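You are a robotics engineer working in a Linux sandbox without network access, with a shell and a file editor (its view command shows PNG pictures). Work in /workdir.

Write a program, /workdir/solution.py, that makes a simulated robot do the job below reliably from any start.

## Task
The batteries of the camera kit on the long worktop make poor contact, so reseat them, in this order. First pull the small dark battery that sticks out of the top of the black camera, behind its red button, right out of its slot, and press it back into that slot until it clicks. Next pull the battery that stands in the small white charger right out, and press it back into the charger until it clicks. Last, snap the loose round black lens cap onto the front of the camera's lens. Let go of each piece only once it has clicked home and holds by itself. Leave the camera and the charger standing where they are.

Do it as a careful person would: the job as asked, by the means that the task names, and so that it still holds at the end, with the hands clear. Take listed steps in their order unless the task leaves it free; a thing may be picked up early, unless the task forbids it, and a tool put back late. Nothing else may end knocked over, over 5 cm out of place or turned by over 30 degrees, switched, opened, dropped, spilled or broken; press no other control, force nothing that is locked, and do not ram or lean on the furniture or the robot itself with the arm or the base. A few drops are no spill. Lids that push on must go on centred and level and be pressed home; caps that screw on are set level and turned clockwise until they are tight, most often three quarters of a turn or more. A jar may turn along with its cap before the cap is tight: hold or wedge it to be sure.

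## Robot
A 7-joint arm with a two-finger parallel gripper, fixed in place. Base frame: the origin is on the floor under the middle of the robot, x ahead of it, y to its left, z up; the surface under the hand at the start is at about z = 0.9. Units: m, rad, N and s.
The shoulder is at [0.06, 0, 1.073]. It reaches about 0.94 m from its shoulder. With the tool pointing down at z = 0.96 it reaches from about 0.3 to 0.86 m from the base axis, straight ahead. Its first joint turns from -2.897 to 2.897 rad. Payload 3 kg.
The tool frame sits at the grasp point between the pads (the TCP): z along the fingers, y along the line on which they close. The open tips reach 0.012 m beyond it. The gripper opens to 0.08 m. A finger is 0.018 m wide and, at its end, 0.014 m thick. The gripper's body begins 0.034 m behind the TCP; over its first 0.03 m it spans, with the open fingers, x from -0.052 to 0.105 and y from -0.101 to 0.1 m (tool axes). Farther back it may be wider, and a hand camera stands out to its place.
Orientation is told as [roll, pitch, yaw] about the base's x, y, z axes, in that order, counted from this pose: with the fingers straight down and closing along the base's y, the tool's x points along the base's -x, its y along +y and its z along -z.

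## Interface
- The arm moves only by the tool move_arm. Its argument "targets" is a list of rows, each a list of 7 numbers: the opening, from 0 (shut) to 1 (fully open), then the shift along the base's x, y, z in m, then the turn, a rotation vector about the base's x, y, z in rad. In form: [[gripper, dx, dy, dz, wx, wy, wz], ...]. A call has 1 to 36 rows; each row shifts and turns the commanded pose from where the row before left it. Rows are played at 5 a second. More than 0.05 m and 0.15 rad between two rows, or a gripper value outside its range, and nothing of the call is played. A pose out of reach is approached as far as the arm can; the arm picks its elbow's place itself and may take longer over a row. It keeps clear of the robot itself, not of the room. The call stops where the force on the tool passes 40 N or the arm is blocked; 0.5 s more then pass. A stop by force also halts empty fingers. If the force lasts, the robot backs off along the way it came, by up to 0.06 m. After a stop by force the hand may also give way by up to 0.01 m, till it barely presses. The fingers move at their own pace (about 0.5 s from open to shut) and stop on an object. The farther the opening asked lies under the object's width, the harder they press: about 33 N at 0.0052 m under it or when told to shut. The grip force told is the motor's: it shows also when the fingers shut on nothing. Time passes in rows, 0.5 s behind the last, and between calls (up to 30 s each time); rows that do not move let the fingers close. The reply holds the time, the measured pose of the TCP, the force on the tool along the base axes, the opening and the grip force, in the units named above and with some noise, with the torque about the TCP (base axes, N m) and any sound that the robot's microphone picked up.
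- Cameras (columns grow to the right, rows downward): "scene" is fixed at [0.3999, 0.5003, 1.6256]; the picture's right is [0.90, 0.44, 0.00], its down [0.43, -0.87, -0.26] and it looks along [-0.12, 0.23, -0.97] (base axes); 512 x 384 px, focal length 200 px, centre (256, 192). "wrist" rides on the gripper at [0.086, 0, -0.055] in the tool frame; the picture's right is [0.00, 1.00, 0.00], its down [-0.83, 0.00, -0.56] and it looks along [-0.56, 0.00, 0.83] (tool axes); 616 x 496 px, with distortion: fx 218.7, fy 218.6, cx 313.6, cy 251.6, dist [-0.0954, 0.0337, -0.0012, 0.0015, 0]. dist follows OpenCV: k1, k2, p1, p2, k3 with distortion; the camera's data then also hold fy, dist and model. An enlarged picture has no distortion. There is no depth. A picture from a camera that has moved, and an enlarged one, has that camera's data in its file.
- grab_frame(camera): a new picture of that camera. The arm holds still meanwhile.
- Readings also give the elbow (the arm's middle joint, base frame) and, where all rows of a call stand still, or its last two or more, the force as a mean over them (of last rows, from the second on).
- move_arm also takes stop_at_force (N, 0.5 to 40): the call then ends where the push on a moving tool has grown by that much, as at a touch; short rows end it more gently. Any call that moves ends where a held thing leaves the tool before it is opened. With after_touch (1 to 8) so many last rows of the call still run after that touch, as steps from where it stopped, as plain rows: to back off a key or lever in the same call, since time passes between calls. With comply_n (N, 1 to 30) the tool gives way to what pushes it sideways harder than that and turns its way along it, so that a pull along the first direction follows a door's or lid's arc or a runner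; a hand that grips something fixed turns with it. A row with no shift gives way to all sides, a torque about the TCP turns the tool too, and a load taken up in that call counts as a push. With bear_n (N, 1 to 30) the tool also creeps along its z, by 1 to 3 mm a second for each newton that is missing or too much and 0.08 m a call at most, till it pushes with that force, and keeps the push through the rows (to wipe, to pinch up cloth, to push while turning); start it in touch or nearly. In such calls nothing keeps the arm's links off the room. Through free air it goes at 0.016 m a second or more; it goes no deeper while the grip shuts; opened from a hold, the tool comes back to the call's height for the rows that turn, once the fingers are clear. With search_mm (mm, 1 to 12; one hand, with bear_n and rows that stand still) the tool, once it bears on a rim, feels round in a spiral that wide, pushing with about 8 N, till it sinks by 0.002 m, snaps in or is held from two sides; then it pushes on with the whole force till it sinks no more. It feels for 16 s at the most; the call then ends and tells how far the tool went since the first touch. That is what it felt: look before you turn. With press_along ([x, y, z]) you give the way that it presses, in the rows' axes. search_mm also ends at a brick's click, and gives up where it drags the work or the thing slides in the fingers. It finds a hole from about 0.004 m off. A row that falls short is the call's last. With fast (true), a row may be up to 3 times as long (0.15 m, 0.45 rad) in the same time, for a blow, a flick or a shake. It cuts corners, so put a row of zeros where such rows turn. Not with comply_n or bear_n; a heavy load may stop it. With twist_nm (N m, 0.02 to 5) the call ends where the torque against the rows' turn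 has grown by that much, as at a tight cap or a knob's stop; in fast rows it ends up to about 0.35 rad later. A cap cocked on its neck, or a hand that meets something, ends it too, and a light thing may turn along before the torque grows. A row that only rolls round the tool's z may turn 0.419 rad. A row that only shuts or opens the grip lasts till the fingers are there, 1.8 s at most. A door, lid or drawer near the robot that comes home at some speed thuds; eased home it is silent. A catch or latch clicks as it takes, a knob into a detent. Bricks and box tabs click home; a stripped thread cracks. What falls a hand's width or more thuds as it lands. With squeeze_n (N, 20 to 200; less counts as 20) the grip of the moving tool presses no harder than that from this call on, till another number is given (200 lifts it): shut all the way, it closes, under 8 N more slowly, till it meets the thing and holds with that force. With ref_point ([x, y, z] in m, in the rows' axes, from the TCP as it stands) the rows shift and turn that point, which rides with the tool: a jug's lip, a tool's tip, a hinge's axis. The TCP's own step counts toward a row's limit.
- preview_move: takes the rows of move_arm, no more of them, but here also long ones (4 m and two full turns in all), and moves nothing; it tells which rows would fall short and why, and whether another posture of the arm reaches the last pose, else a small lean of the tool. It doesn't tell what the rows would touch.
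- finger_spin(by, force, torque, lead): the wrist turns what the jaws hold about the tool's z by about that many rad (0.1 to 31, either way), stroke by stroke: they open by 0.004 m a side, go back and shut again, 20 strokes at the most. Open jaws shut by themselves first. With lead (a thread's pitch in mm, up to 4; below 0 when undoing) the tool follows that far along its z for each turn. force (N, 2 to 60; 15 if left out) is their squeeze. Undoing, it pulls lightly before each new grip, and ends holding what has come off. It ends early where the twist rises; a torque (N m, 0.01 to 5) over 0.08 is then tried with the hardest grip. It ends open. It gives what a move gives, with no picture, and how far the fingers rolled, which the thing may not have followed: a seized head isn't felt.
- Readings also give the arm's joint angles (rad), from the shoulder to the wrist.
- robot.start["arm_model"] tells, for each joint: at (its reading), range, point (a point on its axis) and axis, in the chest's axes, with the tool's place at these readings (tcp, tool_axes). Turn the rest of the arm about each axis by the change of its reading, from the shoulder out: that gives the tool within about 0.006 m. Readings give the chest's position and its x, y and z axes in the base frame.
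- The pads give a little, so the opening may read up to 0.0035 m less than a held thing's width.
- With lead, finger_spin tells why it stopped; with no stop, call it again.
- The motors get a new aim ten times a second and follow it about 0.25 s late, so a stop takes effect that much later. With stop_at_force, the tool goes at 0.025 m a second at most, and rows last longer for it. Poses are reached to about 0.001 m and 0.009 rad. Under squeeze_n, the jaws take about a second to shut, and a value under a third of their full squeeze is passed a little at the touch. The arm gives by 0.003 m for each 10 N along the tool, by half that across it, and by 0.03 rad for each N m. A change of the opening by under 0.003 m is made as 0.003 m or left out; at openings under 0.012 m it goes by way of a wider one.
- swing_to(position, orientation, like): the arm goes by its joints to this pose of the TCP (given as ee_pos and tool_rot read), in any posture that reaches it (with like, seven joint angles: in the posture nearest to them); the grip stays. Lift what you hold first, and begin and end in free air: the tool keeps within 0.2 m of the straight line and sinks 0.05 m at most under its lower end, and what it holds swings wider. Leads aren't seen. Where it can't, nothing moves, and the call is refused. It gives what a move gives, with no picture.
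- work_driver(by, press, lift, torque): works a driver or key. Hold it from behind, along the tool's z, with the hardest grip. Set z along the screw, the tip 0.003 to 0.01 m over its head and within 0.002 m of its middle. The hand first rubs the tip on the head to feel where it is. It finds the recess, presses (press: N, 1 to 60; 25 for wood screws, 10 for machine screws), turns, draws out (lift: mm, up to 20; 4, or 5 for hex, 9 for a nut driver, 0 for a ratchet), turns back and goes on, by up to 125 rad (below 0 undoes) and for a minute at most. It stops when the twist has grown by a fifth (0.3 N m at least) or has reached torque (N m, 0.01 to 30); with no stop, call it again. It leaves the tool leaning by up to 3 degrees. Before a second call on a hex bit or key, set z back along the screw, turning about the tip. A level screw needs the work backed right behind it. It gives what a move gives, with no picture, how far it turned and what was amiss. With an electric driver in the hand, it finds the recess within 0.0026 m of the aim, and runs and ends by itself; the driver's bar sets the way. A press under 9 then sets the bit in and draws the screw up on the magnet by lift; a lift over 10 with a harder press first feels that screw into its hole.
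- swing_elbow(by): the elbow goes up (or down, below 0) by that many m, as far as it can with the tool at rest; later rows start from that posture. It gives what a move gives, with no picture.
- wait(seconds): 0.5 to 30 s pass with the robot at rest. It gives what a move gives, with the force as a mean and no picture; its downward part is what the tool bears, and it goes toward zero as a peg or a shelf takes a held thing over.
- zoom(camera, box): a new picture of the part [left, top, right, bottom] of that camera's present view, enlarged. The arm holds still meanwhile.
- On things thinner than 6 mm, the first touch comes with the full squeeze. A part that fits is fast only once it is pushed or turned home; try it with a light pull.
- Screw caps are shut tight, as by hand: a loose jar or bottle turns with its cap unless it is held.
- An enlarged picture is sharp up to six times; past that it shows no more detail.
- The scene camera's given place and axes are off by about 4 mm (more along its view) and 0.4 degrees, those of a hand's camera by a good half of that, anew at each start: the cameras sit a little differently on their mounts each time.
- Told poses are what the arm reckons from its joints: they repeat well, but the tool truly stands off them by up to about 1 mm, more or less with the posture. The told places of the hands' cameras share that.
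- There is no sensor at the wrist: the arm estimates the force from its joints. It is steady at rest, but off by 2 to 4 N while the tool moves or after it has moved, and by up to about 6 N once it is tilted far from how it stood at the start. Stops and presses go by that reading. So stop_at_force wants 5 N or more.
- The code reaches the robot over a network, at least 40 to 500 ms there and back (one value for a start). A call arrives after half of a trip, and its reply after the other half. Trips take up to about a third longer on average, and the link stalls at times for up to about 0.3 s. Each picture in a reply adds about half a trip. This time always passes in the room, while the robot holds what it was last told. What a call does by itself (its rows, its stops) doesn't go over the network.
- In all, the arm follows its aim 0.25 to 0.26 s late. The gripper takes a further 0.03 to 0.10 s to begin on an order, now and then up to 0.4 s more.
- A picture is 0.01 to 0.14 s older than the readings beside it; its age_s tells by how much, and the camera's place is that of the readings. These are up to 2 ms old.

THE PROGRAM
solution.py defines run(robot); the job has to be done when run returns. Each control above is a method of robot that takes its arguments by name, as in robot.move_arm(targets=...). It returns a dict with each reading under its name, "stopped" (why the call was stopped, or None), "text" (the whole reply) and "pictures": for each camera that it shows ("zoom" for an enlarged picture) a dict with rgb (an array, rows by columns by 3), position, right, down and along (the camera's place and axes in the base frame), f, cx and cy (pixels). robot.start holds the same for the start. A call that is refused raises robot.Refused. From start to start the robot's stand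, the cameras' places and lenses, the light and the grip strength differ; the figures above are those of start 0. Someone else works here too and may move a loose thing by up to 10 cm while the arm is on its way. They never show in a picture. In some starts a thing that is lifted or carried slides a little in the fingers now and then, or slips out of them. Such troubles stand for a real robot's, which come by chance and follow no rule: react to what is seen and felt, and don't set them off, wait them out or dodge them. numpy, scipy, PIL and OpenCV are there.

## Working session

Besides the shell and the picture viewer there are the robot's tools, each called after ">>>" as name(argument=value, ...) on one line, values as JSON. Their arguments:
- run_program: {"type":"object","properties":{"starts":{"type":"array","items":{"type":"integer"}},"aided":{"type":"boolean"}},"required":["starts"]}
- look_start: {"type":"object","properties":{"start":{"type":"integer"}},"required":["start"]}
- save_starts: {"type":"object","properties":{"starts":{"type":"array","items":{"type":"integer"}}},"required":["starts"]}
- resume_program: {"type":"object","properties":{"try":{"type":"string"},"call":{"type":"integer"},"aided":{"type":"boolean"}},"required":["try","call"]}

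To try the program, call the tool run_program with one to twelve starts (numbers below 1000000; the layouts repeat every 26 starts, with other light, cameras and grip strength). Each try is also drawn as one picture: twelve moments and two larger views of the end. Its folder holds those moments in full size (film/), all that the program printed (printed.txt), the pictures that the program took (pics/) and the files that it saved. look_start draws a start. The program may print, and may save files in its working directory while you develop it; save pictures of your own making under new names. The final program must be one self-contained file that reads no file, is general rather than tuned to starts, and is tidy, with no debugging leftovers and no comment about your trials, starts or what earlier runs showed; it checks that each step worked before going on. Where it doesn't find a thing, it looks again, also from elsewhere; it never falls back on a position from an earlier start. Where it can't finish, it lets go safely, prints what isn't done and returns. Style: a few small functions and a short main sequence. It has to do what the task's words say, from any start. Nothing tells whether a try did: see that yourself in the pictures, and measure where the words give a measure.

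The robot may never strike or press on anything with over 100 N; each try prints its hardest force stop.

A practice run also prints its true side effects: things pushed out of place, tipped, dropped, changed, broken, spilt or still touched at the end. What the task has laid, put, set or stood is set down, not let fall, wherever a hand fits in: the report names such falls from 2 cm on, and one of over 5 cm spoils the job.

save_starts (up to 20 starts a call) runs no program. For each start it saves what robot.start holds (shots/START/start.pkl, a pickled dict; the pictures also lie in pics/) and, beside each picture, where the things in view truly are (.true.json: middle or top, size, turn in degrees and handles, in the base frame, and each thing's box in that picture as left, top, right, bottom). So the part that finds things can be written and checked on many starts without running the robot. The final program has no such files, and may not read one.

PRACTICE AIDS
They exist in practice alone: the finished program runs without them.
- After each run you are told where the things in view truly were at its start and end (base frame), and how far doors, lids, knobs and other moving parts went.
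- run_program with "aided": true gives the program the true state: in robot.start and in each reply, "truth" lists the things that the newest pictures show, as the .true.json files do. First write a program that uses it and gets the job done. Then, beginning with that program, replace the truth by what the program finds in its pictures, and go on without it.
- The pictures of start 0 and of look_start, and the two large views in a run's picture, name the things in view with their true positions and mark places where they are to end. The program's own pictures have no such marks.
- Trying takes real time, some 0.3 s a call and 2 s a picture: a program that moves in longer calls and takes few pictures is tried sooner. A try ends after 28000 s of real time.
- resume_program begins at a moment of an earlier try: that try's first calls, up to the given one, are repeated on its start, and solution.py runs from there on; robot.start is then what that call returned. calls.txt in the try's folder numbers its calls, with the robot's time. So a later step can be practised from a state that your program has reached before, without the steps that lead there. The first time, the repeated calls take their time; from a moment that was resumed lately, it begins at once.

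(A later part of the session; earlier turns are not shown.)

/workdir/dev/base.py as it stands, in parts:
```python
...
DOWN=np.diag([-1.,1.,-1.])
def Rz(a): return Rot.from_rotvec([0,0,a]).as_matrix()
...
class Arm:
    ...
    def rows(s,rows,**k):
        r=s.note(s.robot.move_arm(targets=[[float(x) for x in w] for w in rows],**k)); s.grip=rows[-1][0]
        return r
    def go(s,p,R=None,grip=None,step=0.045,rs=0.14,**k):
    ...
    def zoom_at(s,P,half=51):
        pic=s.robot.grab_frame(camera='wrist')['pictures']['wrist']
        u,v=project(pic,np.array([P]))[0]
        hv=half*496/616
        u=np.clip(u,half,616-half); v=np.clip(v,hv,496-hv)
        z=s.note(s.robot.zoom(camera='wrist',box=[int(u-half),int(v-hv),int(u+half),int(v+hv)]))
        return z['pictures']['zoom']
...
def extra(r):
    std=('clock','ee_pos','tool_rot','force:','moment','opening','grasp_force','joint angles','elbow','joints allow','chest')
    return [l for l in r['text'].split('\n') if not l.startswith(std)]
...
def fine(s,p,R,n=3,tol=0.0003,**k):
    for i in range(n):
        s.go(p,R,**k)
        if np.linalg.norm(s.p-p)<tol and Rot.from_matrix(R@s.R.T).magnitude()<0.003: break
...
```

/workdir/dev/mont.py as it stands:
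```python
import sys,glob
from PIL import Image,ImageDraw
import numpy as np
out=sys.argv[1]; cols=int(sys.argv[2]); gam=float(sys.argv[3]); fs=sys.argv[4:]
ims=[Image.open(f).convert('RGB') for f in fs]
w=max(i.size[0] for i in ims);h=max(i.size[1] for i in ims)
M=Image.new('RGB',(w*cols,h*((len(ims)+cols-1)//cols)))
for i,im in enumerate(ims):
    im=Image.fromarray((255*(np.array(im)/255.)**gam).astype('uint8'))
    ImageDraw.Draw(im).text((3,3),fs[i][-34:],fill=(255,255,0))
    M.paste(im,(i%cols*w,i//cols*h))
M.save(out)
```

View /workdir/m.png

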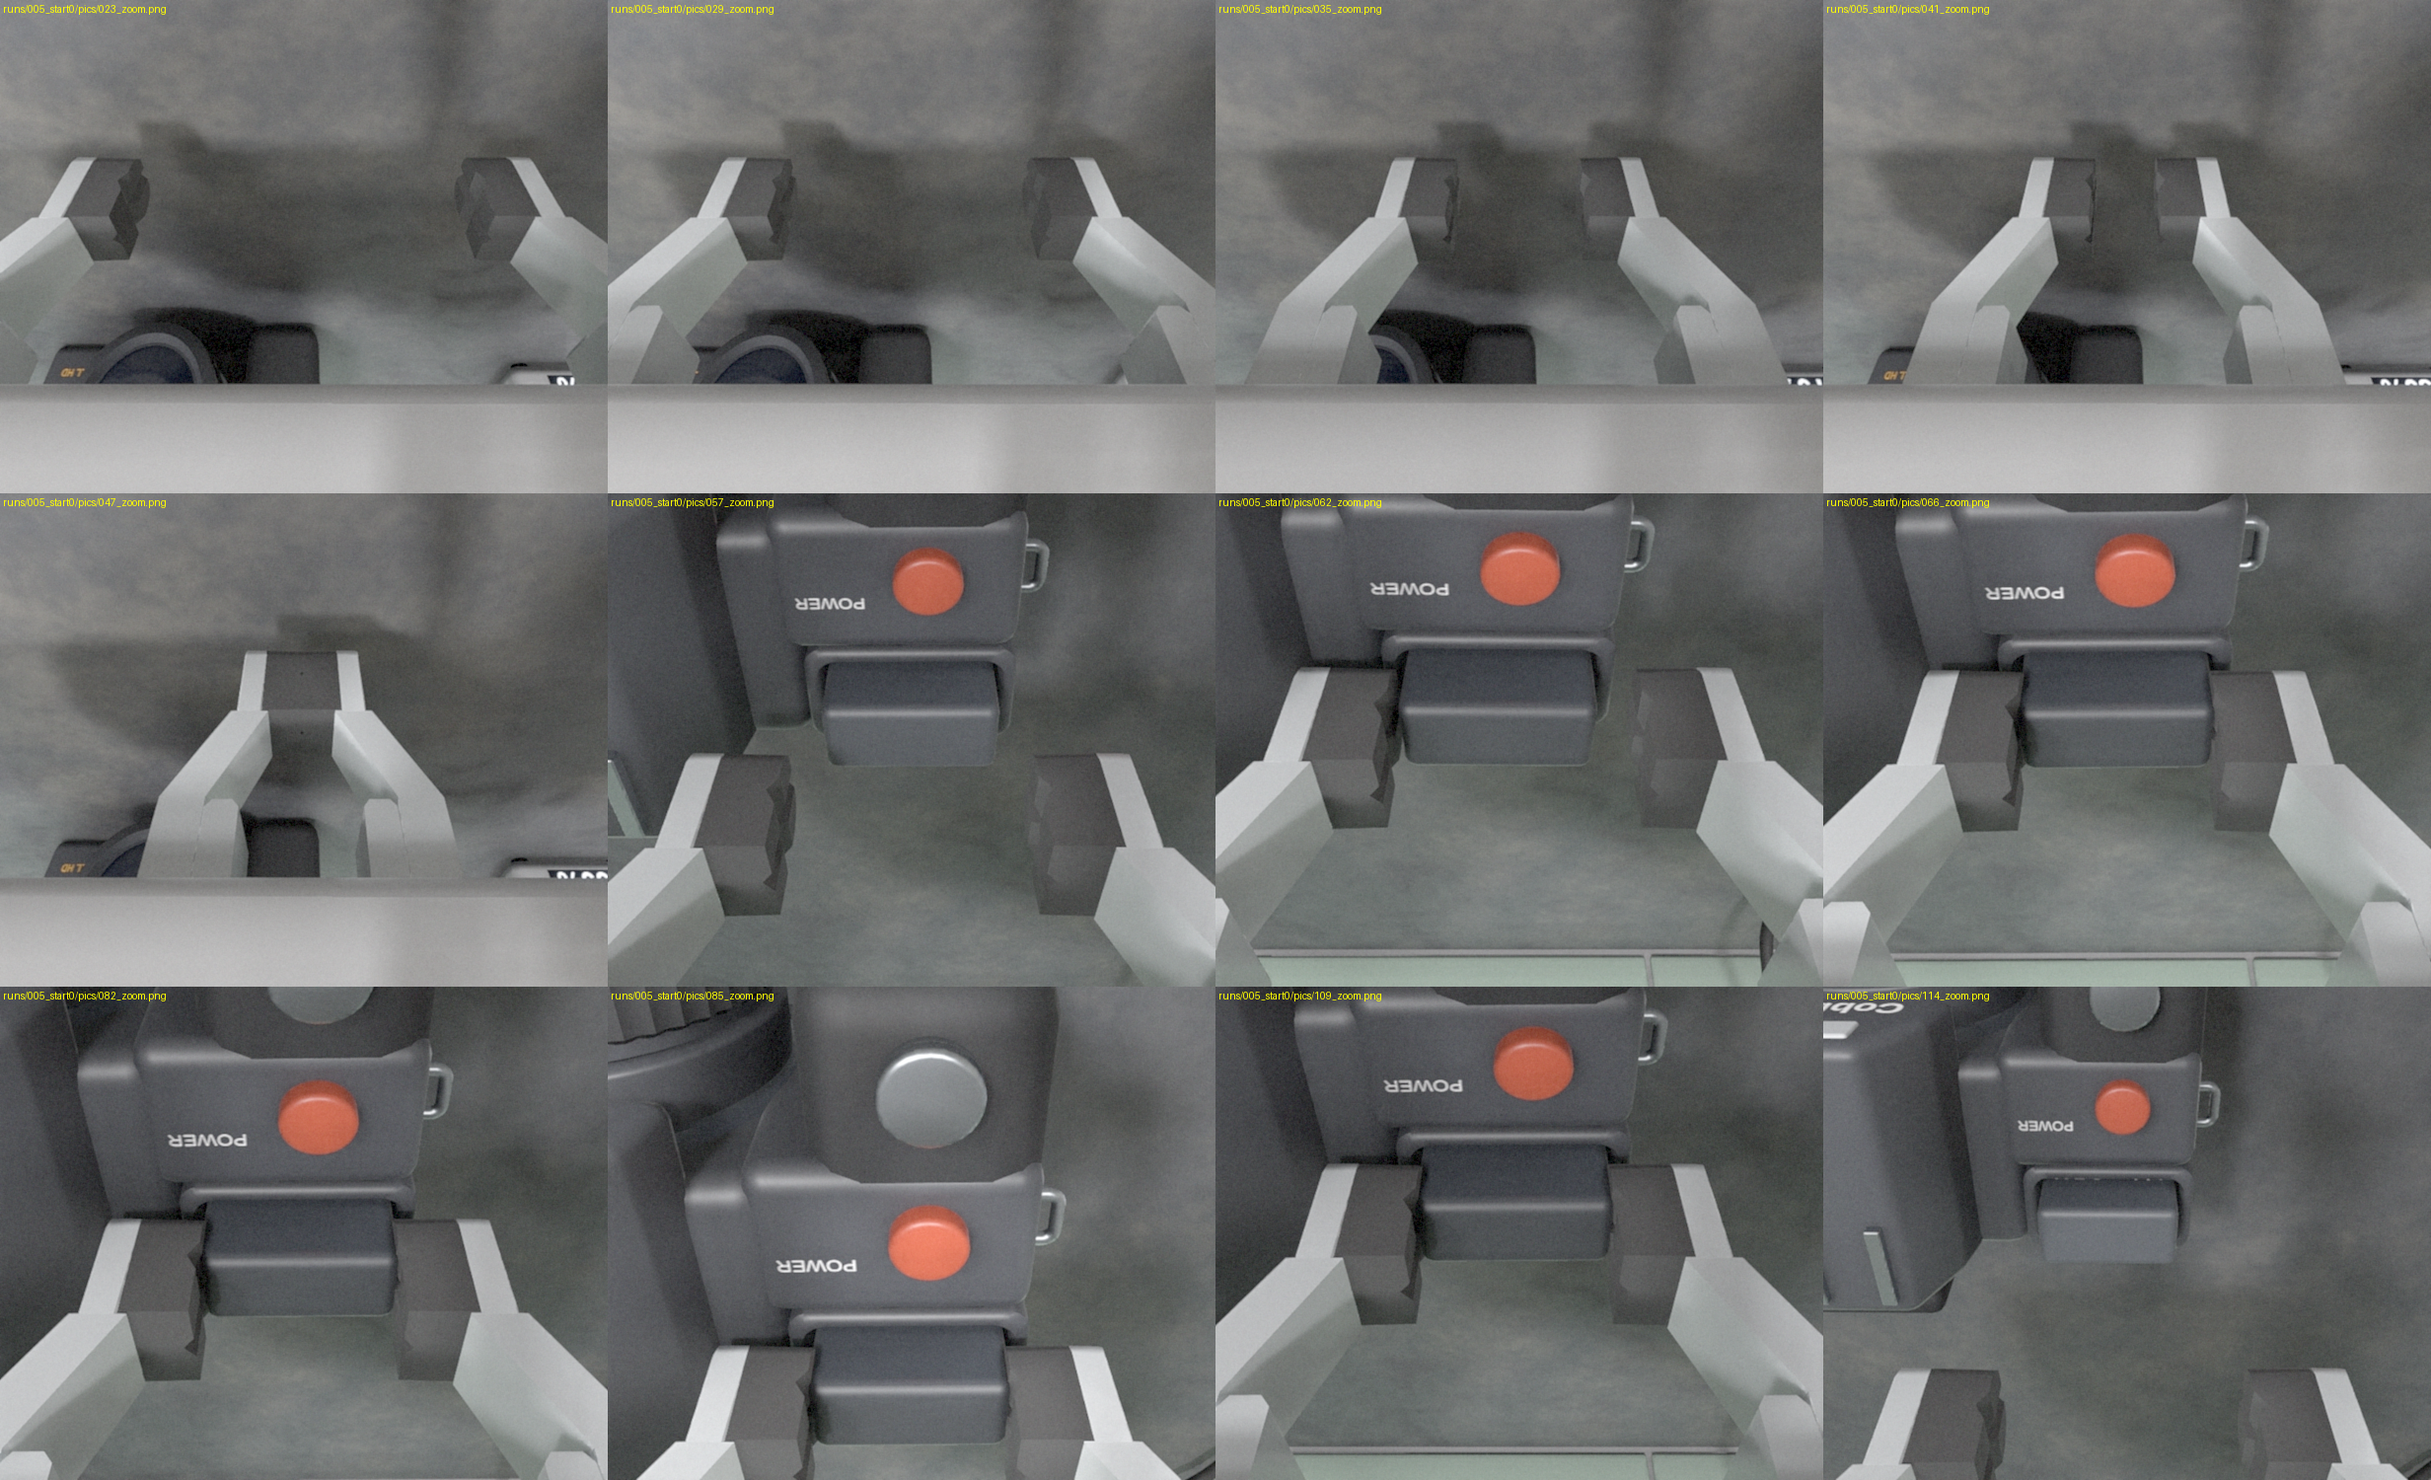

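```bash
cd /workdir; cat >> dev/base.py <<'E'
def tr(s,*names):
    return ' | '.join(f"{n}: {s.truth[n]['centre']} y{s.truth[n].get('yaw')} t{s.truth[n].get('tilt')}" for n in names if n in s.truth)
Arm.tr=tr
def show(s,tag=''):
    r=s.r; print(tag,'t',r['clock'],r['ee_pos'],r['tool_rot'],'F',r['force'],'M',r['moment'],'op',r['opening'],r['grasp_force'],(r['stopped'] or '')[:60],[e[:200] for e in extra(r) if not e.startswith(('stopped','mean'))], s.tr(*s.watch))
Arm.show=show; Arm.watch=()
E
cat > dev/e3.py <<'E'
def run(robot):
    a=Arm(robot); a.watch=('battery charger','spare battery')
    sp=np.array([0.15,0.682,0.967])
    R=Rz(np.pi/2)@DOWN
    a.go(sp+[0,-0.05,0.1],R,grip=0.5)
    a.go(sp+[0,0,0.03],R); a.zoom_at(sp,100)
    a.fine(sp+[0,0,-0.004],R); a.show('at')
    a.rows([[0,0,0,0,0,0,0]]*3); a.show('shut')
    for i in range(5):
        a.rows([[0,0,0,0.002,0,0,0]]); a.show('pull'); 
    a.zoom_at(sp,100); a.show()
    a.rows([[0,0,0,-0.002,0,0,0]]*5); a.show('back')
    a.rows([[0.41,0,0,0,0,0,0]]*3); a.show('open')
    a.rows([[0.41,0,0,-0.002,0,0,0]]*8,stop_at_force=6); a.show('touch')
    a.zoom_at(sp,100)
    for i in range(10):
        a.rows([[0.41,0,0,-0.002,0,0,0]]); a.show('push'); 
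        if a.r['force'][2]>25: break
    a.rows([[0,0,0,0,0,0,0]]*3); a.show('shut')
    for i in range(12):
        a.rows([[0,0,0,0.002,0,0,0]]); a.show('pull'); 
    a.zoom_at(sp,100); a.show()
    a.go(sp+[0,0,-0.012],R,step=0.003,stop_at_force=10); a.show('down')
E
cat dev/base.py dev/e3.py > solution.py
```

```text
(no output)
```

>>> run_program(starts=[0], aided=true)

```text
start 0: the program ran to its end; ended at 39 s after 44 calls; force stops 0; side effects: charger/battery is still touched; picture: runs/006_start0/film.png
truly, at the start (base frame, m): camera middle [0.36, 0.626, 0.948], turned 0.0 degrees; battery charger middle [0.15, 0.676, 0.921], turned 0.0 degrees; lens focus ring middle [0.362, 0.582, 0.937], turned to 0.0 degrees (shut 0.0, open 90.0); shutter button middle [0.308, 0.599, 0.973], slid to -0.0 (shut 0.0, open 0.002); camera power button middle [0.308, 0.622, 0.973], slid to -0.0 (shut 0.0, open 0.002); camera battery middle [0.311, 0.649, 0.962], turned 0.0 degrees; mode dial middle [0.404, 0.637, 0.978], turned to 0.0 degrees (shut 0.0, open 200.0); spare battery middle [0.15, 0.682, 0.947], turned 0.0 degrees
truly, at the end (base frame, m): camera middle [0.36, 0.626, 0.948], turned 0.0 degrees; battery charger middle [0.15, 0.676, 0.922], turned 0.0 degrees; lens focus ring middle [0.362, 0.582, 0.937], turned to 0.0 degrees (shut 0.0, open 90.0); spare battery middle [0.15, 0.682, 0.948], turned 0.0 degrees; camera battery middle [0.311, 0.649, 0.962], turned 0.0 degrees; battery charger cord middle [0.169, 0.849, 0.935]; mode dial middle [0.404, 0.637, 0.978], turned to 0.0 degrees (shut 0.0, open 200.0); battery charger plug middle [0.18, 0.951, 1.07], turned 0.0 degrees; tea towel middle [-0.152, 0.69, 0.903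], its own corners [[-0.266, 0.523, 0.901], [-0.261, 0.525, 0.903], [-0.262, 0.532, 0.904], [-0.262, 0.536, 0.906]], 27% lying open; kitchen roll middle [-0.098, 0.893, 1.181], turned 0.0 degrees; jar of corn flakes middle [0.152, 0.899, 1.342], turned 9.0 degrees; jar of coffee beans middle [0.04, 0.899, 1.342], turned 1.0 degrees; jar of chickpeas middle [0.264, 0.899, 1.342], turned 17.0 degrees
truly, parts that move: lens focus ring turns from 0 (shut) to 90 (open) degrees: 0 at the start, 0 to 0 on the way, 0 at the end; shutter button slides from 0 (shut) to 2 (open) mm: -0 at the start, -0 to -0 on the way, -0 at the end; camera power button slides from 0 (shut) to 2 (open) mm: -0 at the start, -0 to -0 on the way, -0 at the end; mode dial turns from 0 (shut) to 200 (open) degrees: 0 at the start, 0 to 0 on the way, 0 at the end
.9556] [0.003, -0.01, 1.562] F [-0.5, -2.4, 17.3] M [-0.07, -0.15, 0.1] op 0.0297 33.2  [] battery charger: [0.15, 0.677, 0.921] y0.0 t0 | spare battery: [0.15, 0.683, 0.948] y0.0 t0
pull t 30.2 [0.1502, 0.6831, 0.9556] [0.003, -0.01, 1.562] F [-0.3, -1.2, 14.2] M [-0.03, -0.18, 0.09] op 0.0297 33.0  [] battery charger: [0.15, 0.677, 0.921] y0.0 t0 | spare battery: [0.15, 0.683, 0.948] y0.0 t0
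pull t 31.1 [0.1502, 0.6831, 0.9556] [0.003, -0.01, 1.562] F [-0.2, 0.0, 10.7] M [0.02, -0.18, 0.07] op 0.0297 33.1  [] battery charger: [0.15, 0.677, 0.921] y0.0 t0 | spare battery: [0.15, 0.683, 0.948] y0.0 t0
pull t 31.9 [0.1502, 0.6831, 0.9556] [0.003, -0.01, 1.562] F [-0.2, 1.2, 7.5] M [0.07, -0.2, 0.1] op 0.0297 32.9  [] battery charger: [0.15, 0.677, 0.921] y0.0 t0 | spare battery: [0.15, 0.683, 0.948] y0.0 t0
pull t 32.7 [0.1502, 0.683, 0.9556] [0.003, -0.01, 1.562] F [0.1, 2.5, 4.2] M [0.1, -0.18, 0.09] op 0.0297 32.7  [] battery charger: [0.15, 0.677, 0.921] y0.0 t0 | spare battery: [0.15, 0.683, 0.948] y0.0 t0
pull t 33.5 [0.15, 0.6821, 0.9555] [0.005, -0.009, 1.564] F [-0.8, 2.3, 1.8] M [0.14, -0.05, 0.14] op 0.0297 32.9  [] battery charger: [0.15, 0.676, 0.922] y0.0 t0 | spare battery: [0.15, 0.683, 0.948] y0.0 t0
pull t 34.4 [0.1504, 0.6816, 0.9558] [0.009, -0.002, 1.562] F [-0.4, -0.8, -2.6] M [0.04, 0.04, 0.0] op 0.0297 32.9  [] battery charger: [0.15, 0.675, 0.922] y0.0 t1 | spare battery: [0.15, 0.682, 0.948] y0.0 t1
pull t 35.2 [0.1502, 0.6816, 0.9582] [0.009, -0.002, 1.562] F [0.1, -0.8, -3.3] M [0.04, 0.02, -0.08] op 0.0297 32.9  [] battery charger: [0.15, 0.675, 0.924] y0.0 t1 | spare battery: [0.15, 0.682, 0.951] y0.0 t1
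pull t 36.1 [0.1504, 0.6816, 0.9607] [0.009, -0.002, 1.562] F [0.3, -0.5, -3.5] M [0.05, 0.0, -0.18] op 0.0297 33.5  [] battery charger: [0.15, 0.675, 0.927] y0.0 t1 | spare battery: [0.15, 0.682, 0.953] y0.0 t1
pull t 36.9 [0.1503, 0.6814, 0.9636] [0.009, -0.002, 1.562] F [0.0, -0.1, -2.8] M [0.03, 0.01, -0.24] op 0.0297 32.8  [] battery charger: [0.15, 0.675, 0.93] y0.0 t1 | spare battery: [0.15, 0.682, 0.956] y0.0 t1
 t 36.9 [0.1503, 0.6814, 0.9636] [0.009, -0.002, 1.562] F [0.0, -0.1, -2.8] M [0.03, 0.01, -0.24] op 0.0297 32.8  [] battery charger: [0.15, 0.675, 0.929] y0.0 t1 | spare battery: [0.15, 0.682, 0.955] y0.0 t1
down t 38.6 [0.1503, 0.6821, 0.9557] [0.0, 0.0, 1.571] F [0.4, -1.8, 0.9] M [0.15, 0.08, 0.05] op 0.0297 33.1  [] battery charger: [0.15, 0.676, 0.922] y0.0 t0 | spare battery: [0.15, 0.682, 0.948] y0.0 t1
```

```bash
cd /workdir; d=$(ls -d runs/* | tail -1); cut -c1-330 $d/printed.txt; python3 dev/mont.py m.png 2 0.7 $d/pics/*zoom.png
```

```text
at t 7.0 [0.1504, 0.6817, 0.963] [0.009, -0.004, 1.564] F [0.5, -1.0, -0.7] M [0.11, 0.05, 0.05] op 0.04 0.0  [] battery charger: [0.15, 0.676, 0.921] y0.0 t0 | spare battery: [0.15, 0.682, 0.947] y0.0 t0
shut t 8.7 [0.1504, 0.6816, 0.9629] [0.009, -0.002, 1.564] F [0.4, -1.2, -0.6] M [0.12, 0.05, 0.04] op 0.0294 32.7  [] battery charger: [0.15, 0.676, 0.921] y0.0 t0 | spare battery: [0.15, 0.682, 0.947] y0.0 t0
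pull t 9.5 [0.1504, 0.6815, 0.9645] [0.009, -0.002, 1.564] F [1.0, -0.9, -3.1] M [0.11, 0.0, 0.0] op 0.0294 33.5  [] battery charger: [0.15, 0.676, 0.923] y0.0 t0 | spare battery: [0.15, 0.682, 0.949] y0.0 t0
pull t 10.3 [0.1503, 0.6816, 0.9668] [0.009, -0.002, 1.564] F [1.0, -1.0, -3.1] M [0.17, 0.01, -0.06] op 0.0294 33.2  [] battery charger: [0.15, 0.676, 0.925] y0.0 t0 | spare battery: [0.15, 0.682, 0.951] y0.0 t0
pull t 11.2 [0.1503, 0.6818, 0.9685] [0.009, -0.002, 1.564] F [1.1, -0.5, -3.4] M [0.05, 0.02, -0.09] op 0.0294 33.1  [] battery charger: [0.15, 0.676, 0.927] y0.0 t0 | spare battery: [0.15, 0.682, 0.953] y0.0 t0
pull t 12.0 [0.1505, 0.6818, 0.9716] [0.009, -0.002, 1.564] F [1.2, -0.8, -3.4] M [0.05, 0.07, -0.11] op 0.0294 33.0  [] battery charger: [0.15, 0.676, 0.93] y0.0 t0 | spare battery: [0.15, 0.682, 0.956] y0.0 t0
pull t 12.9 [0.1505, 0.6817, 0.9727] [0.009, -0.002, 1.564] F [1.4, -0.4, -3.4] M [0.02, 0.08, -0.08] op 0.0294 33.0  [] battery charger: [0.15, 0.676, 0.931] y0.0 t0 | spare battery: [0.15, 0.682, 0.957] y0.0 t0
 t 12.9 [0.1505, 0.6817, 0.9727] [0.009, -0.002, 1.564] F [1.4, -0.4, -3.4] M [0.02, 0.08, -0.08] op 0.0294 33.0  [] battery charger: [0.15, 0.676, 0.932] y0.0 t0 | spare battery: [0.15, 0.682, 0.958] y0.0 t0
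back t 14.9 [0.1505, 0.6817, 0.9634] [0.009, -0.002, 1.564] F [0.0, -0.6, -2.3] M [0.02, 0.01, 0.14] op 0.0294 33.2  [] battery charger: [0.15, 0.676, 0.922] y0.0 t0 | spare battery: [0.15, 0.682, 0.948] y0.0 t0
open t 16.1 [0.1505, 0.6817, 0.9636] [0.009, -0.002, 1.564] F [-0.5, -0.7, -0.3] M [0.0, -0.08, 0.12] op 0.0324 0.0  [] battery charger: [0.15, 0.676, 0.921] y0.0 t0 | spare battery: [0.15, 0.682, 0.947] y0.0 t0
touch t 18.2 [0.1501, 0.6817, 0.9551] [0.007, -0.002, 1.564] F [-0.2, -0.9, -0.4] M [-0.05, 0.04, 0.12] op 0.0324 0.0 stopped in row 7: the force on the tool changed by as much a [] battery charger: [0.15, 0.676, 0.921] y0.0 t0 | spare battery: [0.15, 0.682, 0.947] y0.0 t0
push t 19.5 [0.1502, 0.6818, 0.9551] [0.007, -0.004, 1.564] F [-0.3, -1.7, 2.4] M [-0.05, 0.05, 0.12] op 0.0324 0.0  [] battery charger: [0.15, 0.676, 0.921] y0.0 t0 | spare battery: [0.15, 0.682, 0.947] y0.0 t0
push t 20.3 [0.1502, 0.6818, 0.955] [0.003, -0.004, 1.562] F [-0.6, -2.9, 5.7] M [-0.1, -0.05, 0.1] op 0.0321 0.2  [] battery charger: [0.15, 0.676, 0.921] y0.0 t0 | spare battery: [0.15, 0.682, 0.947] y0.0 t0
push t 21.2 [0.1502, 0.6818, 0.9549] [0.002, -0.004, 1.562] F [-0.8, -4.1, 8.9] M [-0.14, -0.11, 0.09] op 0.0321 0.0  [] battery charger: [0.15, 0.676, 0.921] y0.0 t0 | spare battery: [0.15, 0.682, 0.947] y0.0 t0
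push t 22.0 [0.1502, 0.6818, 0.9549] [0.002, -0.004, 1.562] F [-1.1, -5.3, 12.4] M [-0.19, -0.1, 0.08] op 0.0321 0.0  [] battery charger: [0.15, 0.676, 0.921] y0.0 t0 | spare battery: [0.15, 0.682, 0.947] y0.0 t0
push t 22.9 [0.1502, 0.6818, 0.9549] [0.002, -0.005, 1.562] F [-1.1, -6.7, 15.7] M [-0.22, -0.09, 0.09] op 0.0321 0.0  [] battery charger: [0.15, 0.676, 0.921] y0.0 t0 | spare battery: [0.15, 0.682, 0.947] y0.0 t0
push t 23.7 [0.1502, 0.6819, 0.9549] [0.002, -0.005, 1.562] F [-1.4, -7.7, 19.2] M [-0.27, -0.11, 0.1] op 0.0321 0.2  [] battery charger: [0.15, 0.677, 0.921] y0.0 t0 | spare battery: [0.15, 0.683, 0.947] y0.0 t0
push t 24.5 [0.1502, 0.6819, 0.9549] [0.002, -0.005, 1.562] F [-1.4, -8.9, 22.4] M [-0.3, -0.09, 0.09] op 0.0321 0.1  [] battery charger: [0.15, 0.677, 0.921] y0.0 t0 | spare battery: [0.15, 0.683, 0.947] y0.0 t0
push t 25.4 [0.1502, 0.6819, 0.9549] [0.002, -0.005, 1.562] F [-1.6, -10.3, 26.0] M [-0.33, -0.07, 0.1] op 0.0321 0.0  [] battery charger: [0.15, 0.677, 0.921] y0.0 t0 | spare battery: [0.15, 0.683, 0.947] y0.0 t0
shut t 26.8 [0.1503, 0.683, 0.9556] [0.003, -0.01, 1.562] F [-1.5, -6.6, 26.8] M [-0.24, -0.14, 0.1] op 0.0297 33.5  [] battery charger: [0.15, 0.677, 0.921] y0.0 t0 | spare battery: [0.15, 0.683, 0.948] y0.0 t0
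pull t 27.7 [0.1503, 0.683, 0.9556] [0.003, -0.01, 1.562] F [-0.8, -5.0, 24.2] M [-0.17, -0.13, 0.1] op 0.0297 33.1  [] battery charger: [0.15, 0.677, 0.921] y0.0 t0 | spare battery: [0.15, 0.683, 0.948] y0.0 t0
pull t 28.5 [0.1503, 0.683, 0.9556] [0.003, -0.01, 1.562] F [-0.6, -3.5, 20.7] M [-0.14, -0.15, 0.09] op 0.0297 33.0  [] battery charger: [0.15, 0.677, 0.921] y0.0 t0 | spare battery: [0.15, 0.683, 0.948] y0.0 t0
pull t 29.4 [0.1502, 0.683, 0.9556] [0.003, -0.01, 1.562] F [-0.5, -2.4, 17.3] M [-0.07, -0.15, 0.1] op 0.0297 33.2  [] battery charger: [0.15, 0.677, 0.921] y0.0 t0 | spare battery: [0.15, 0.683, 0.948] y0.0 t0
pull t 30.2 [0.1502, 0.6831, 0.9556] [0.003, -0.01, 1.562] F [-0.3, -1.2, 14.2] M [-0.03, -0.18, 0.09] op 0.0297 33.0  [] battery charger: [0.15, 0.677, 0.921] y0.0 t0 | spare battery: [0.15, 0.683, 0.948] y0.0 t0
pull t 31.1 [0.1502, 0.6831, 0.9556] [0.003, -0.01, 1.562] F [-0.2, 0.0, 10.7] M [0.02, -0.18, 0.07] op 0.0297 33.1  [] battery charger: [0.15, 0.677, 0.921] y0.0 t0 | spare battery: [0.15, 0.683, 0.948] y0.0 t0
pull t 31.9 [0.1502, 0.6831, 0.9556] [0.003, -0.01, 1.562] F [-0.2, 1.2, 7.5] M [0.07, -0.2, 0.1] op 0.0297 32.9  [] battery charger: [0.15, 0.677, 0.921] y0.0 t0 | spare battery: [0.15, 0.683, 0.948] y0.0 t0
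pull t 32.7 [0.1502, 0.683, 0.9556] [0.003, -0.01, 1.562] F [0.1, 2.5, 4.2] M [0.1, -0.18, 0.09] op 0.0297 32.7  [] battery charger: [0.15, 0.677, 0.921] y0.0 t0 | spare battery: [0.15, 0.683, 0.948] y0.0 t0
pull t 33.5 [0.15, 0.6821, 0.9555] [0.005, -0.009, 1.564] F [-0.8, 2.3, 1.8] M [0.14, -0.05, 0.14] op 0.0297 32.9  [] battery charger: [0.15, 0.676, 0.922] y0.0 t0 | spare battery: [0.15, 0.683, 0.948] y0.0 t0
pull t 34.4 [0.1504, 0.6816, 0.9558] [0.009, -0.002, 1.562] F [-0.4, -0.8, -2.6] M [0.04, 0.04, 0.0] op 0.0297 32.9  [] battery charger: [0.15, 0.675, 0.922] y0.0 t1 | spare battery: [0.15, 0.682, 0.948] y0.0 t1
pull t 35.2 [0.1502, 0.6816, 0.9582] [0.009, -0.002, 1.562] F [0.1, -0.8, -3.3] M [0.04, 0.02, -0.08] op 0.0297 32.9  [] battery charger: [0.15, 0.675, 0.924] y0.0 t1 | spare battery: [0.15, 0.682, 0.951] y0.0 t1
pull t 36.1 [0.1504, 0.6816, 0.9607] [0.009, -0.002, 1.562] F [0.3, -0.5, -3.5] M [0.05, 0.0, -0.18] op 0.0297 33.5  [] battery charger: [0.15, 0.675, 0.927] y0.0 t1 | spare battery: [0.15, 0.682, 0.953] y0.0 t1
pull t 36.9 [0.1503, 0.6814, 0.9636] [0.009, -0.002, 1.562] F [0.0, -0.1, -2.8] M [0.03, 0.01, -0.24] op 0.0297 32.8  [] battery charger: [0.15, 0.675, 0.93] y0.0 t1 | spare battery: [0.15, 0.682, 0.956] y0.0 t1
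 t 36.9 [0.1503, 0.6814, 0.9636] [0.009, -0.002, 1.562] F [0.0, -0.1, -2.8] M [0.03, 0.01, -0.24] op 0.0297 32.8  [] battery charger: [0.15, 0.675, 0.929] y0.0 t1 | spare battery: [0.15, 0.682, 0.955] y0.0 t1
down t 38.6 [0.1503, 0.6821, 0.9557] [0.0, 0.0, 1.571] F [0.4, -1.8, 0.9] M [0.15, 0.08, 0.05] op 0.0297 33.1  [] battery charger: [0.15, 0.676, 0.922] y0.0 t0 | spare battery: [0.15, 0.682, 0.948] y0.0 t1
```

View /workdir/m.png

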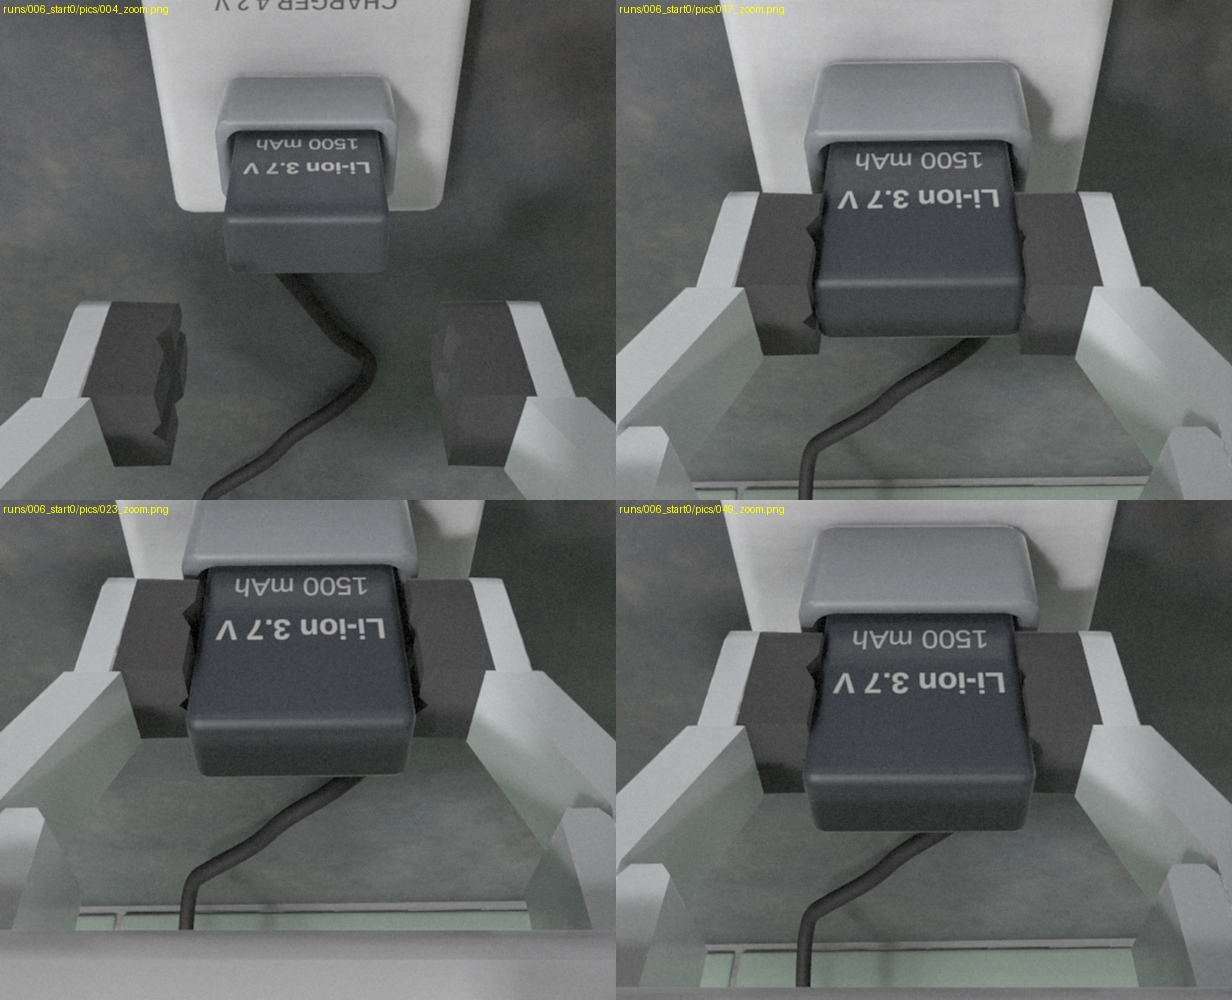

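```bash
cd /workdir; cat > dev/e4.py <<'E'
def run(robot):
    a=Arm(robot); a.watch=('battery charger','spare battery')
    sp=np.array([0.15,0.682,0.967])
    R=Rz(np.pi/2)@DOWN
    a.go(sp+[0,-0.05,0.1],R,grip=0.5)
    a.go(sp+[0,0,0.03],R); a.zoom_at(sp,100)
    a.fine(sp+[0,0,-0.004],R); a.show('at')
    a.rows([[0.41,0,0,0,0,0,0]]*3); a.show('open')
    a.rows([[0.41,0,0,-0.002,0,0,0]]*8,stop_at_force=6); a.show('touch')
    a.rows([[0,0,0,0,0,0,0]]*3); a.show('shut')
    a.rows([[0,0,0,-0.003,0,0,0]]*3); a.show('push')
    a.zoom_at(sp,100)
    for i in range(12):
        a.rows([[0,0,0,0,0.04,0,0]]); a.show('tilt'); 
        if i%3==2: a.zoom_at(sp,100)
    for i in range(8):
        a.rows([[0,0,0,0.003,0,0,0]]); a.show('pull'); 
    a.zoom_at(sp,100); a.show()
E
cat dev/base.py dev/e4.py > solution.py; cat > dev/last.sh <<'E'
d=$(ls -d runs/* | tail -1); echo $d; cut -c1-${2:-330} $d/printed.txt; python3 dev/mont.py m.png ${1:-3} 0.7 $d/pics/*zoom.png
E
```

```text
(no output)
```

>>> run_program(starts=[0], aided=true)

```text
start 0: the program ran to its end; ended at 33 s after 43 calls; force stops 0; side effects: charger/battery is still touched; picture: runs/007_start0/film.png
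truly, at the start (base frame, m): camera middle [0.36, 0.626, 0.948], turned 0.0 degrees; battery charger middle [0.15, 0.676, 0.921], turned 0.0 degrees; lens focus ring middle [0.362, 0.582, 0.937], turned to 0.0 degrees (shut 0.0, open 90.0); shutter button middle [0.308, 0.599, 0.973], slid to -0.0 (shut 0.0, open 0.002); camera power button middle [0.308, 0.622, 0.973], slid to -0.0 (shut 0.0, open 0.002); camera battery middle [0.311, 0.649, 0.962], turned 0.0 degrees; mode dial middle [0.404, 0.637, 0.978], turned to 0.0 degrees (shut 0.0, open 200.0); spare battery middle [0.15, 0.682, 0.947], turned 0.0 degrees
truly, at the end (base frame, m): camera middle [0.36, 0.626, 0.948], turned 0.0 degrees; battery charger middle [0.15, 0.682, 0.921], turned 0.0 degrees; lens focus ring middle [0.362, 0.582, 0.937], turned to 0.0 degrees (shut 0.0, open 90.0); spare battery middle [0.15, 0.684, 0.963], turned 0.0 degrees; camera battery middle [0.311, 0.649, 0.962], turned 0.0 degrees; battery charger cord middle [0.168, 0.854, 0.934]; mode dial middle [0.404, 0.637, 0.978], turned to 0.0 degrees (shut 0.0, open 200.0); battery charger plug middle [0.18, 0.951, 1.07], turned 0.0 degrees; tea towel middle [-0.152, 0.69, 0.903], its own corners [[-0.266, 0.523, 0.901], [-0.261, 0.525, 0.903], [-0.262, 0.532, 0.904], [-0.262, 0.536, 0.906]], 27% lying open; kitchen roll middle [-0.098, 0.893, 1.181], turned 0.0 degrees; jar of corn flakes middle [0.152, 0.899, 1.342], turned 9.0 degrees; jar of coffee beans middle [0.04, 0.899, 1.342], turned 1.0 degrees; jar of chickpeas middle [0.264, 0.899, 1.342], turned 17.0 degrees
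truly, parts that move: lens focus ring turns from 0 (shut) to 90 (open) degrees: 0 at the start, 0 to 0 on the way, 0 at the end; shutter button slides from 0 (shut) to 2 (open) mm: -0 at the start, -0 to -0 on the way, -0 at the end; camera power button slides from 0 (shut) to 2 (open) mm: -0 at the start, -0 to -0 on the way, -0 at the end; mode dial turns from 0 (shut) to 200 (open) degrees: 0 at the start, 0 to 0 on the way, 0 at the end
 F [1.1, -12.2, 18.3] M [-0.62, 0.11, 0.08] op 0.0297 33.0  [] battery charger: [0.15, 0.678, 0.921] y0.0 t0 | spare battery: [0.15, 0.68, 0.95] y0.0 t14
tilt t 24.5 [0.1504, 0.6786, 0.9577] [-0.004, -0.431, 1.572] F [1.5, -13.1, 18.5] M [-0.54, 0.25, 0.09] op 0.0297 32.8  [] battery charger: [0.15, 0.678, 0.921] y0.0 t0 | spare battery: [0.15, 0.68, 0.951] y0.0 t14
tilt t 25.4 [0.1504, 0.6785, 0.9578] [-0.002, -0.473, 1.572] F [0.2, -12.9, 18.5] M [-0.45, 0.21, 0.02] op 0.0297 33.1  [] battery charger: [0.15, 0.678, 0.921] y0.0 t0 | spare battery: [0.15, 0.68, 0.951] y0.0 t14
pull t 26.6 [0.1504, 0.6787, 0.9578] [-0.002, -0.473, 1.572] F [0.3, -12.6, 15.3] M [-0.42, 0.21, 0.04] op 0.0297 32.7  [] battery charger: [0.15, 0.678, 0.921] y0.0 t0 | spare battery: [0.15, 0.681, 0.951] y0.0 t14
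pull t 27.4 [0.1504, 0.6799, 0.9577] [-0.002, -0.473, 1.571] F [1.3, -8.9, 10.1] M [-0.27, 0.18, 0.03] op 0.0297 33.7  [] battery charger: [0.15, 0.679, 0.921] y0.0 t0 | spare battery: [0.15, 0.682, 0.951] y0.0 t14
pull t 28.3 [0.1509, 0.681, 0.9579] [-0.002, -0.475, 1.569] F [1.2, -3.9, 4.6] M [-0.15, 0.08, 0.02] op 0.0297 33.0  [] battery charger: [0.15, 0.68, 0.921] y0.0 t0 | spare battery: [0.151, 0.683, 0.951] y0.0 t14
pull t 29.1 [0.1508, 0.681, 0.9582] [-0.002, -0.475, 1.571] F [1.9, -3.2, -0.3] M [-0.12, 0.1, 0.08] op 0.0294 33.5  [] battery charger: [0.15, 0.68, 0.922] y0.0 t0 | spare battery: [0.15, 0.683, 0.951] y0.0 t14
pull t 30.0 [0.1498, 0.682, 0.9603] [-0.002, -0.48, 1.573] F [1.5, -1.6, -3.5] M [0.12, 0.06, 0.02] op 0.0297 32.7  [] battery charger: [0.15, 0.682, 0.923] y0.0 t3 | spare battery: [0.15, 0.684, 0.953] y0.0 t14
pull t 30.9 [0.1499, 0.682, 0.9636] [-0.002, -0.483, 1.573] F [1.2, -0.8, -2.6] M [0.05, 0.09, 0.02] op 0.0297 33.6  [] battery charger: [0.15, 0.682, 0.921] y0.0 t0 | spare battery: [0.15, 0.684, 0.957] y0.0 t14
pull t 31.7 [0.1501, 0.6819, 0.9667] [-0.002, -0.483, 1.573] F [0.9, -0.4, -2.2] M [0.01, 0.05, 0.06] op 0.0297 32.4  [] battery charger: [0.15, 0.682, 0.921] y0.0 t0 | spare battery: [0.15, 0.684, 0.96] y0.0 t14
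pull t 32.5 [0.1499, 0.682, 0.9698] [-0.002, -0.483, 1.573] F [1.6, -1.2, -2.4] M [0.08, 0.15, 0.08] op 0.0297 33.6  [] battery charger: [0.15, 0.682, 0.921] y0.0 t0 | spare battery: [0.15, 0.684, 0.963] y0.0 t14
 t 32.5 [0.1499, 0.682, 0.9698] [-0.002, -0.483, 1.573] F [1.6, -1.2, -2.4] M [0.08, 0.15, 0.08] op 0.0297 33.6  [] battery charger: [0.15, 0.682, 0.921] y0.0 t0 | spare battery: [0.15, 0.684, 0.963] y0.0 t14
```

```bash
cd /workdir; bash dev/last.sh 4
```

```text
runs/007_start0
at t 7.0 [0.1502, 0.6815, 0.9628] [0.002, -0.002, 1.574] F [1.0, -0.4, -0.9] M [0.06, 0.12, 0.0] op 0.04 0.0  [] battery charger: [0.15, 0.676, 0.921] y0.0 t0 | spare battery: [0.15, 0.682, 0.947] y0.0 t0
open t 8.7 [0.1504, 0.6814, 0.9627] [0.002, -0.002, 1.574] F [1.0, -0.5, -1.1] M [0.07, 0.12, -0.01] op 0.0329 0.1  [] battery charger: [0.15, 0.676, 0.921] y0.0 t0 | spare battery: [0.15, 0.682, 0.947] y0.0 t0
touch t 10.7 [0.1505, 0.6817, 0.9554] [0.002, -0.002, 1.574] F [1.2, -0.8, -1.5] M [0.04, 0.0, 0.09] op 0.0329 0.1 stopped in row 7: the force on the tool changed by as much a [] battery charger: [0.15, 0.676, 0.921] y0.0 t0 | spare battery: [0.15, 0.682, 0.947] y0.0 t0
shut t 12.2 [0.1503, 0.6816, 0.9555] [0.002, -0.002, 1.574] F [0.7, -0.7, -2.0] M [0.07, -0.02, 0.07] op 0.0294 33.0  [] battery charger: [0.15, 0.676, 0.922] y0.0 t0 | spare battery: [0.15, 0.682, 0.947] y0.0 t0
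push t 13.4 [0.1503, 0.6816, 0.9555] [0.002, -0.002, 1.574] F [0.4, -5.7, 12.9] M [-0.12, 0.02, 0.04] op 0.0294 33.3  [] battery charger: [0.15, 0.676, 0.921] y0.0 t0 | spare battery: [0.15, 0.682, 0.947] y0.0 t0
tilt t 14.8 [0.1501, 0.6816, 0.9559] [-0.005, -0.042, 1.574] F [-0.3, -5.1, 15.5] M [-0.2, 0.04, 0.02] op 0.0294 32.8  ['heard: pop'] battery charger: [0.15, 0.676, 0.921] y0.0 t0 | spare battery: [0.15, 0.682, 0.948] y0.0 t2
tilt t 15.6 [0.1502, 0.6809, 0.9559] [-0.005, -0.079, 1.574] F [-0.2, -7.0, 16.6] M [-0.25, 0.07, -0.03] op 0.0294 33.1  [] battery charger: [0.15, 0.676, 0.921] y0.0 t0 | spare battery: [0.15, 0.682, 0.948] y0.0 t4
tilt t 16.4 [0.1503, 0.6804, 0.956] [-0.002, -0.119, 1.573] F [-1.5, -10.4, 17.3] M [-0.43, 0.11, -0.1] op 0.0297 33.2  [] battery charger: [0.15, 0.676, 0.921] y0.0 t0 | spare battery: [0.15, 0.681, 0.948] y0.0 t5
tilt t 17.7 [0.1503, 0.6803, 0.9561] [-0.002, -0.15, 1.573] F [-0.9, -12.9, 18.1] M [-0.47, 0.1, -0.05] op 0.0297 33.0  [] battery charger: [0.15, 0.676, 0.921] y0.0 t0 | spare battery: [0.15, 0.681, 0.949] y0.0 t7
tilt t 18.6 [0.1503, 0.6798, 0.9564] [-0.002, -0.192, 1.572] F [0.5, -11.4, 16.5] M [-0.51, 0.19, -0.03] op 0.0297 33.0  [] battery charger: [0.15, 0.676, 0.921] y0.0 t0 | spare battery: [0.15, 0.681, 0.949] y0.0 t8
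tilt t 19.5 [0.1504, 0.6798, 0.9566] [-0.002, -0.234, 1.573] F [-0.6, -11.5, 17.3] M [-0.32, -0.07, 0.0] op 0.0297 32.4  [] battery charger: [0.15, 0.677, 0.921] y0.0 t0 | spare battery: [0.15, 0.681, 0.949] y0.0 t10
tilt t 20.8 [0.1506, 0.6793, 0.9568] [-0.002, -0.269, 1.572] F [-0.1, -12.3, 17.3] M [-0.46, 0.08, 0.08] op 0.0297 32.8  [] battery charger: [0.15, 0.677, 0.921] y0.0 t0 | spare battery: [0.15, 0.681, 0.949] y0.0 t11
tilt t 21.6 [0.1506, 0.6789, 0.957] [-0.002, -0.309, 1.573] F [0.2, -14.5, 18.6] M [-0.62, 0.2, 0.05] op 0.0297 33.1  [] battery charger: [0.15, 0.677, 0.921] y0.0 t0 | spare battery: [0.15, 0.681, 0.95] y0.0 t12
tilt t 22.4 [0.1504, 0.6786, 0.9573] [-0.003, -0.349, 1.574] F [0.5, -13.6, 18.1] M [-0.59, 0.27, 0.05] op 0.0297 32.9  [] battery charger: [0.15, 0.677, 0.921] y0.0 t0 | spare battery: [0.15, 0.68, 0.95] y0.0 t13
tilt t 23.7 [0.1504, 0.6785, 0.9575] [-0.002, -0.387, 1.573] F [1.1, -12.2, 18.3] M [-0.62, 0.11, 0.08] op 0.0297 33.0  [] battery charger: [0.15, 0.678, 0.921] y0.0 t0 | spare battery: [0.15, 0.68, 0.95] y0.0 t14
tilt t 24.5 [0.1504, 0.6786, 0.9577] [-0.004, -0.431, 1.572] F [1.5, -13.1, 18.5] M [-0.54, 0.25, 0.09] op 0.0297 32.8  [] battery charger: [0.15, 0.678, 0.921] y0.0 t0 | spare battery: [0.15, 0.68, 0.951] y0.0 t14
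tilt t 25.4 [0.1504, 0.6785, 0.9578] [-0.002, -0.473, 1.572] F [0.2, -12.9, 18.5] M [-0.45, 0.21, 0.02] op 0.0297 33.1  [] battery charger: [0.15, 0.678, 0.921] y0.0 t0 | spare battery: [0.15, 0.68, 0.951] y0.0 t14
pull t 26.6 [0.1504, 0.6787, 0.9578] [-0.002, -0.473, 1.572] F [0.3, -12.6, 15.3] M [-0.42, 0.21, 0.04] op 0.0297 32.7  [] battery charger: [0.15, 0.678, 0.921] y0.0 t0 | spare battery: [0.15, 0.681, 0.951] y0.0 t14
pull t 27.4 [0.1504, 0.6799, 0.9577] [-0.002, -0.473, 1.571] F [1.3, -8.9, 10.1] M [-0.27, 0.18, 0.03] op 0.0297 33.7  [] battery charger: [0.15, 0.679, 0.921] y0.0 t0 | spare battery: [0.15, 0.682, 0.951] y0.0 t14
pull t 28.3 [0.1509, 0.681, 0.9579] [-0.002, -0.475, 1.569] F [1.2, -3.9, 4.6] M [-0.15, 0.08, 0.02] op 0.0297 33.0  [] battery charger: [0.15, 0.68, 0.921] y0.0 t0 | spare battery: [0.151, 0.683, 0.951] y0.0 t14
pull t 29.1 [0.1508, 0.681, 0.9582] [-0.002, -0.475, 1.571] F [1.9, -3.2, -0.3] M [-0.12, 0.1, 0.08] op 0.0294 33.5  [] battery charger: [0.15, 0.68, 0.922] y0.0 t0 | spare battery: [0.15, 0.683, 0.951] y0.0 t14
pull t 30.0 [0.1498, 0.682, 0.9603] [-0.002, -0.48, 1.573] F [1.5, -1.6, -3.5] M [0.12, 0.06, 0.02] op 0.0297 32.7  [] battery charger: [0.15, 0.682, 0.923] y0.0 t3 | spare battery: [0.15, 0.684, 0.953] y0.0 t14
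pull t 30.9 [0.1499, 0.682, 0.9636] [-0.002, -0.483, 1.573] F [1.2, -0.8, -2.6] M [0.05, 0.09, 0.02] op 0.0297 33.6  [] battery charger: [0.15, 0.682, 0.921] y0.0 t0 | spare battery: [0.15, 0.684, 0.957] y0.0 t14
pull t 31.7 [0.1501, 0.6819, 0.9667] [-0.002, -0.483, 1.573] F [0.9, -0.4, -2.2] M [0.01, 0.05, 0.06] op 0.0297 32.4  [] battery charger: [0.15, 0.682, 0.921] y0.0 t0 | spare battery: [0.15, 0.684, 0.96] y0.0 t14
pull t 32.5 [0.1499, 0.682, 0.9698] [-0.002, -0.483, 1.573] F [1.6, -1.2, -2.4] M [0.08, 0.15, 0.08] op 0.0297 33.6  [] battery charger: [0.15, 0.682, 0.921] y0.0 t0 | spare battery: [0.15, 0.684, 0.963] y0.0 t14
 t 32.5 [0.1499, 0.682, 0.9698] [-0.002, -0.483, 1.573] F [1.6, -1.2, -2.4] M [0.08, 0.15, 0.08] op 0.0297 33.6  [] battery charger: [0.15, 0.682, 0.921] y0.0 t0 | spare battery: [0.15, 0.684, 0.963] y0.0 t14
```

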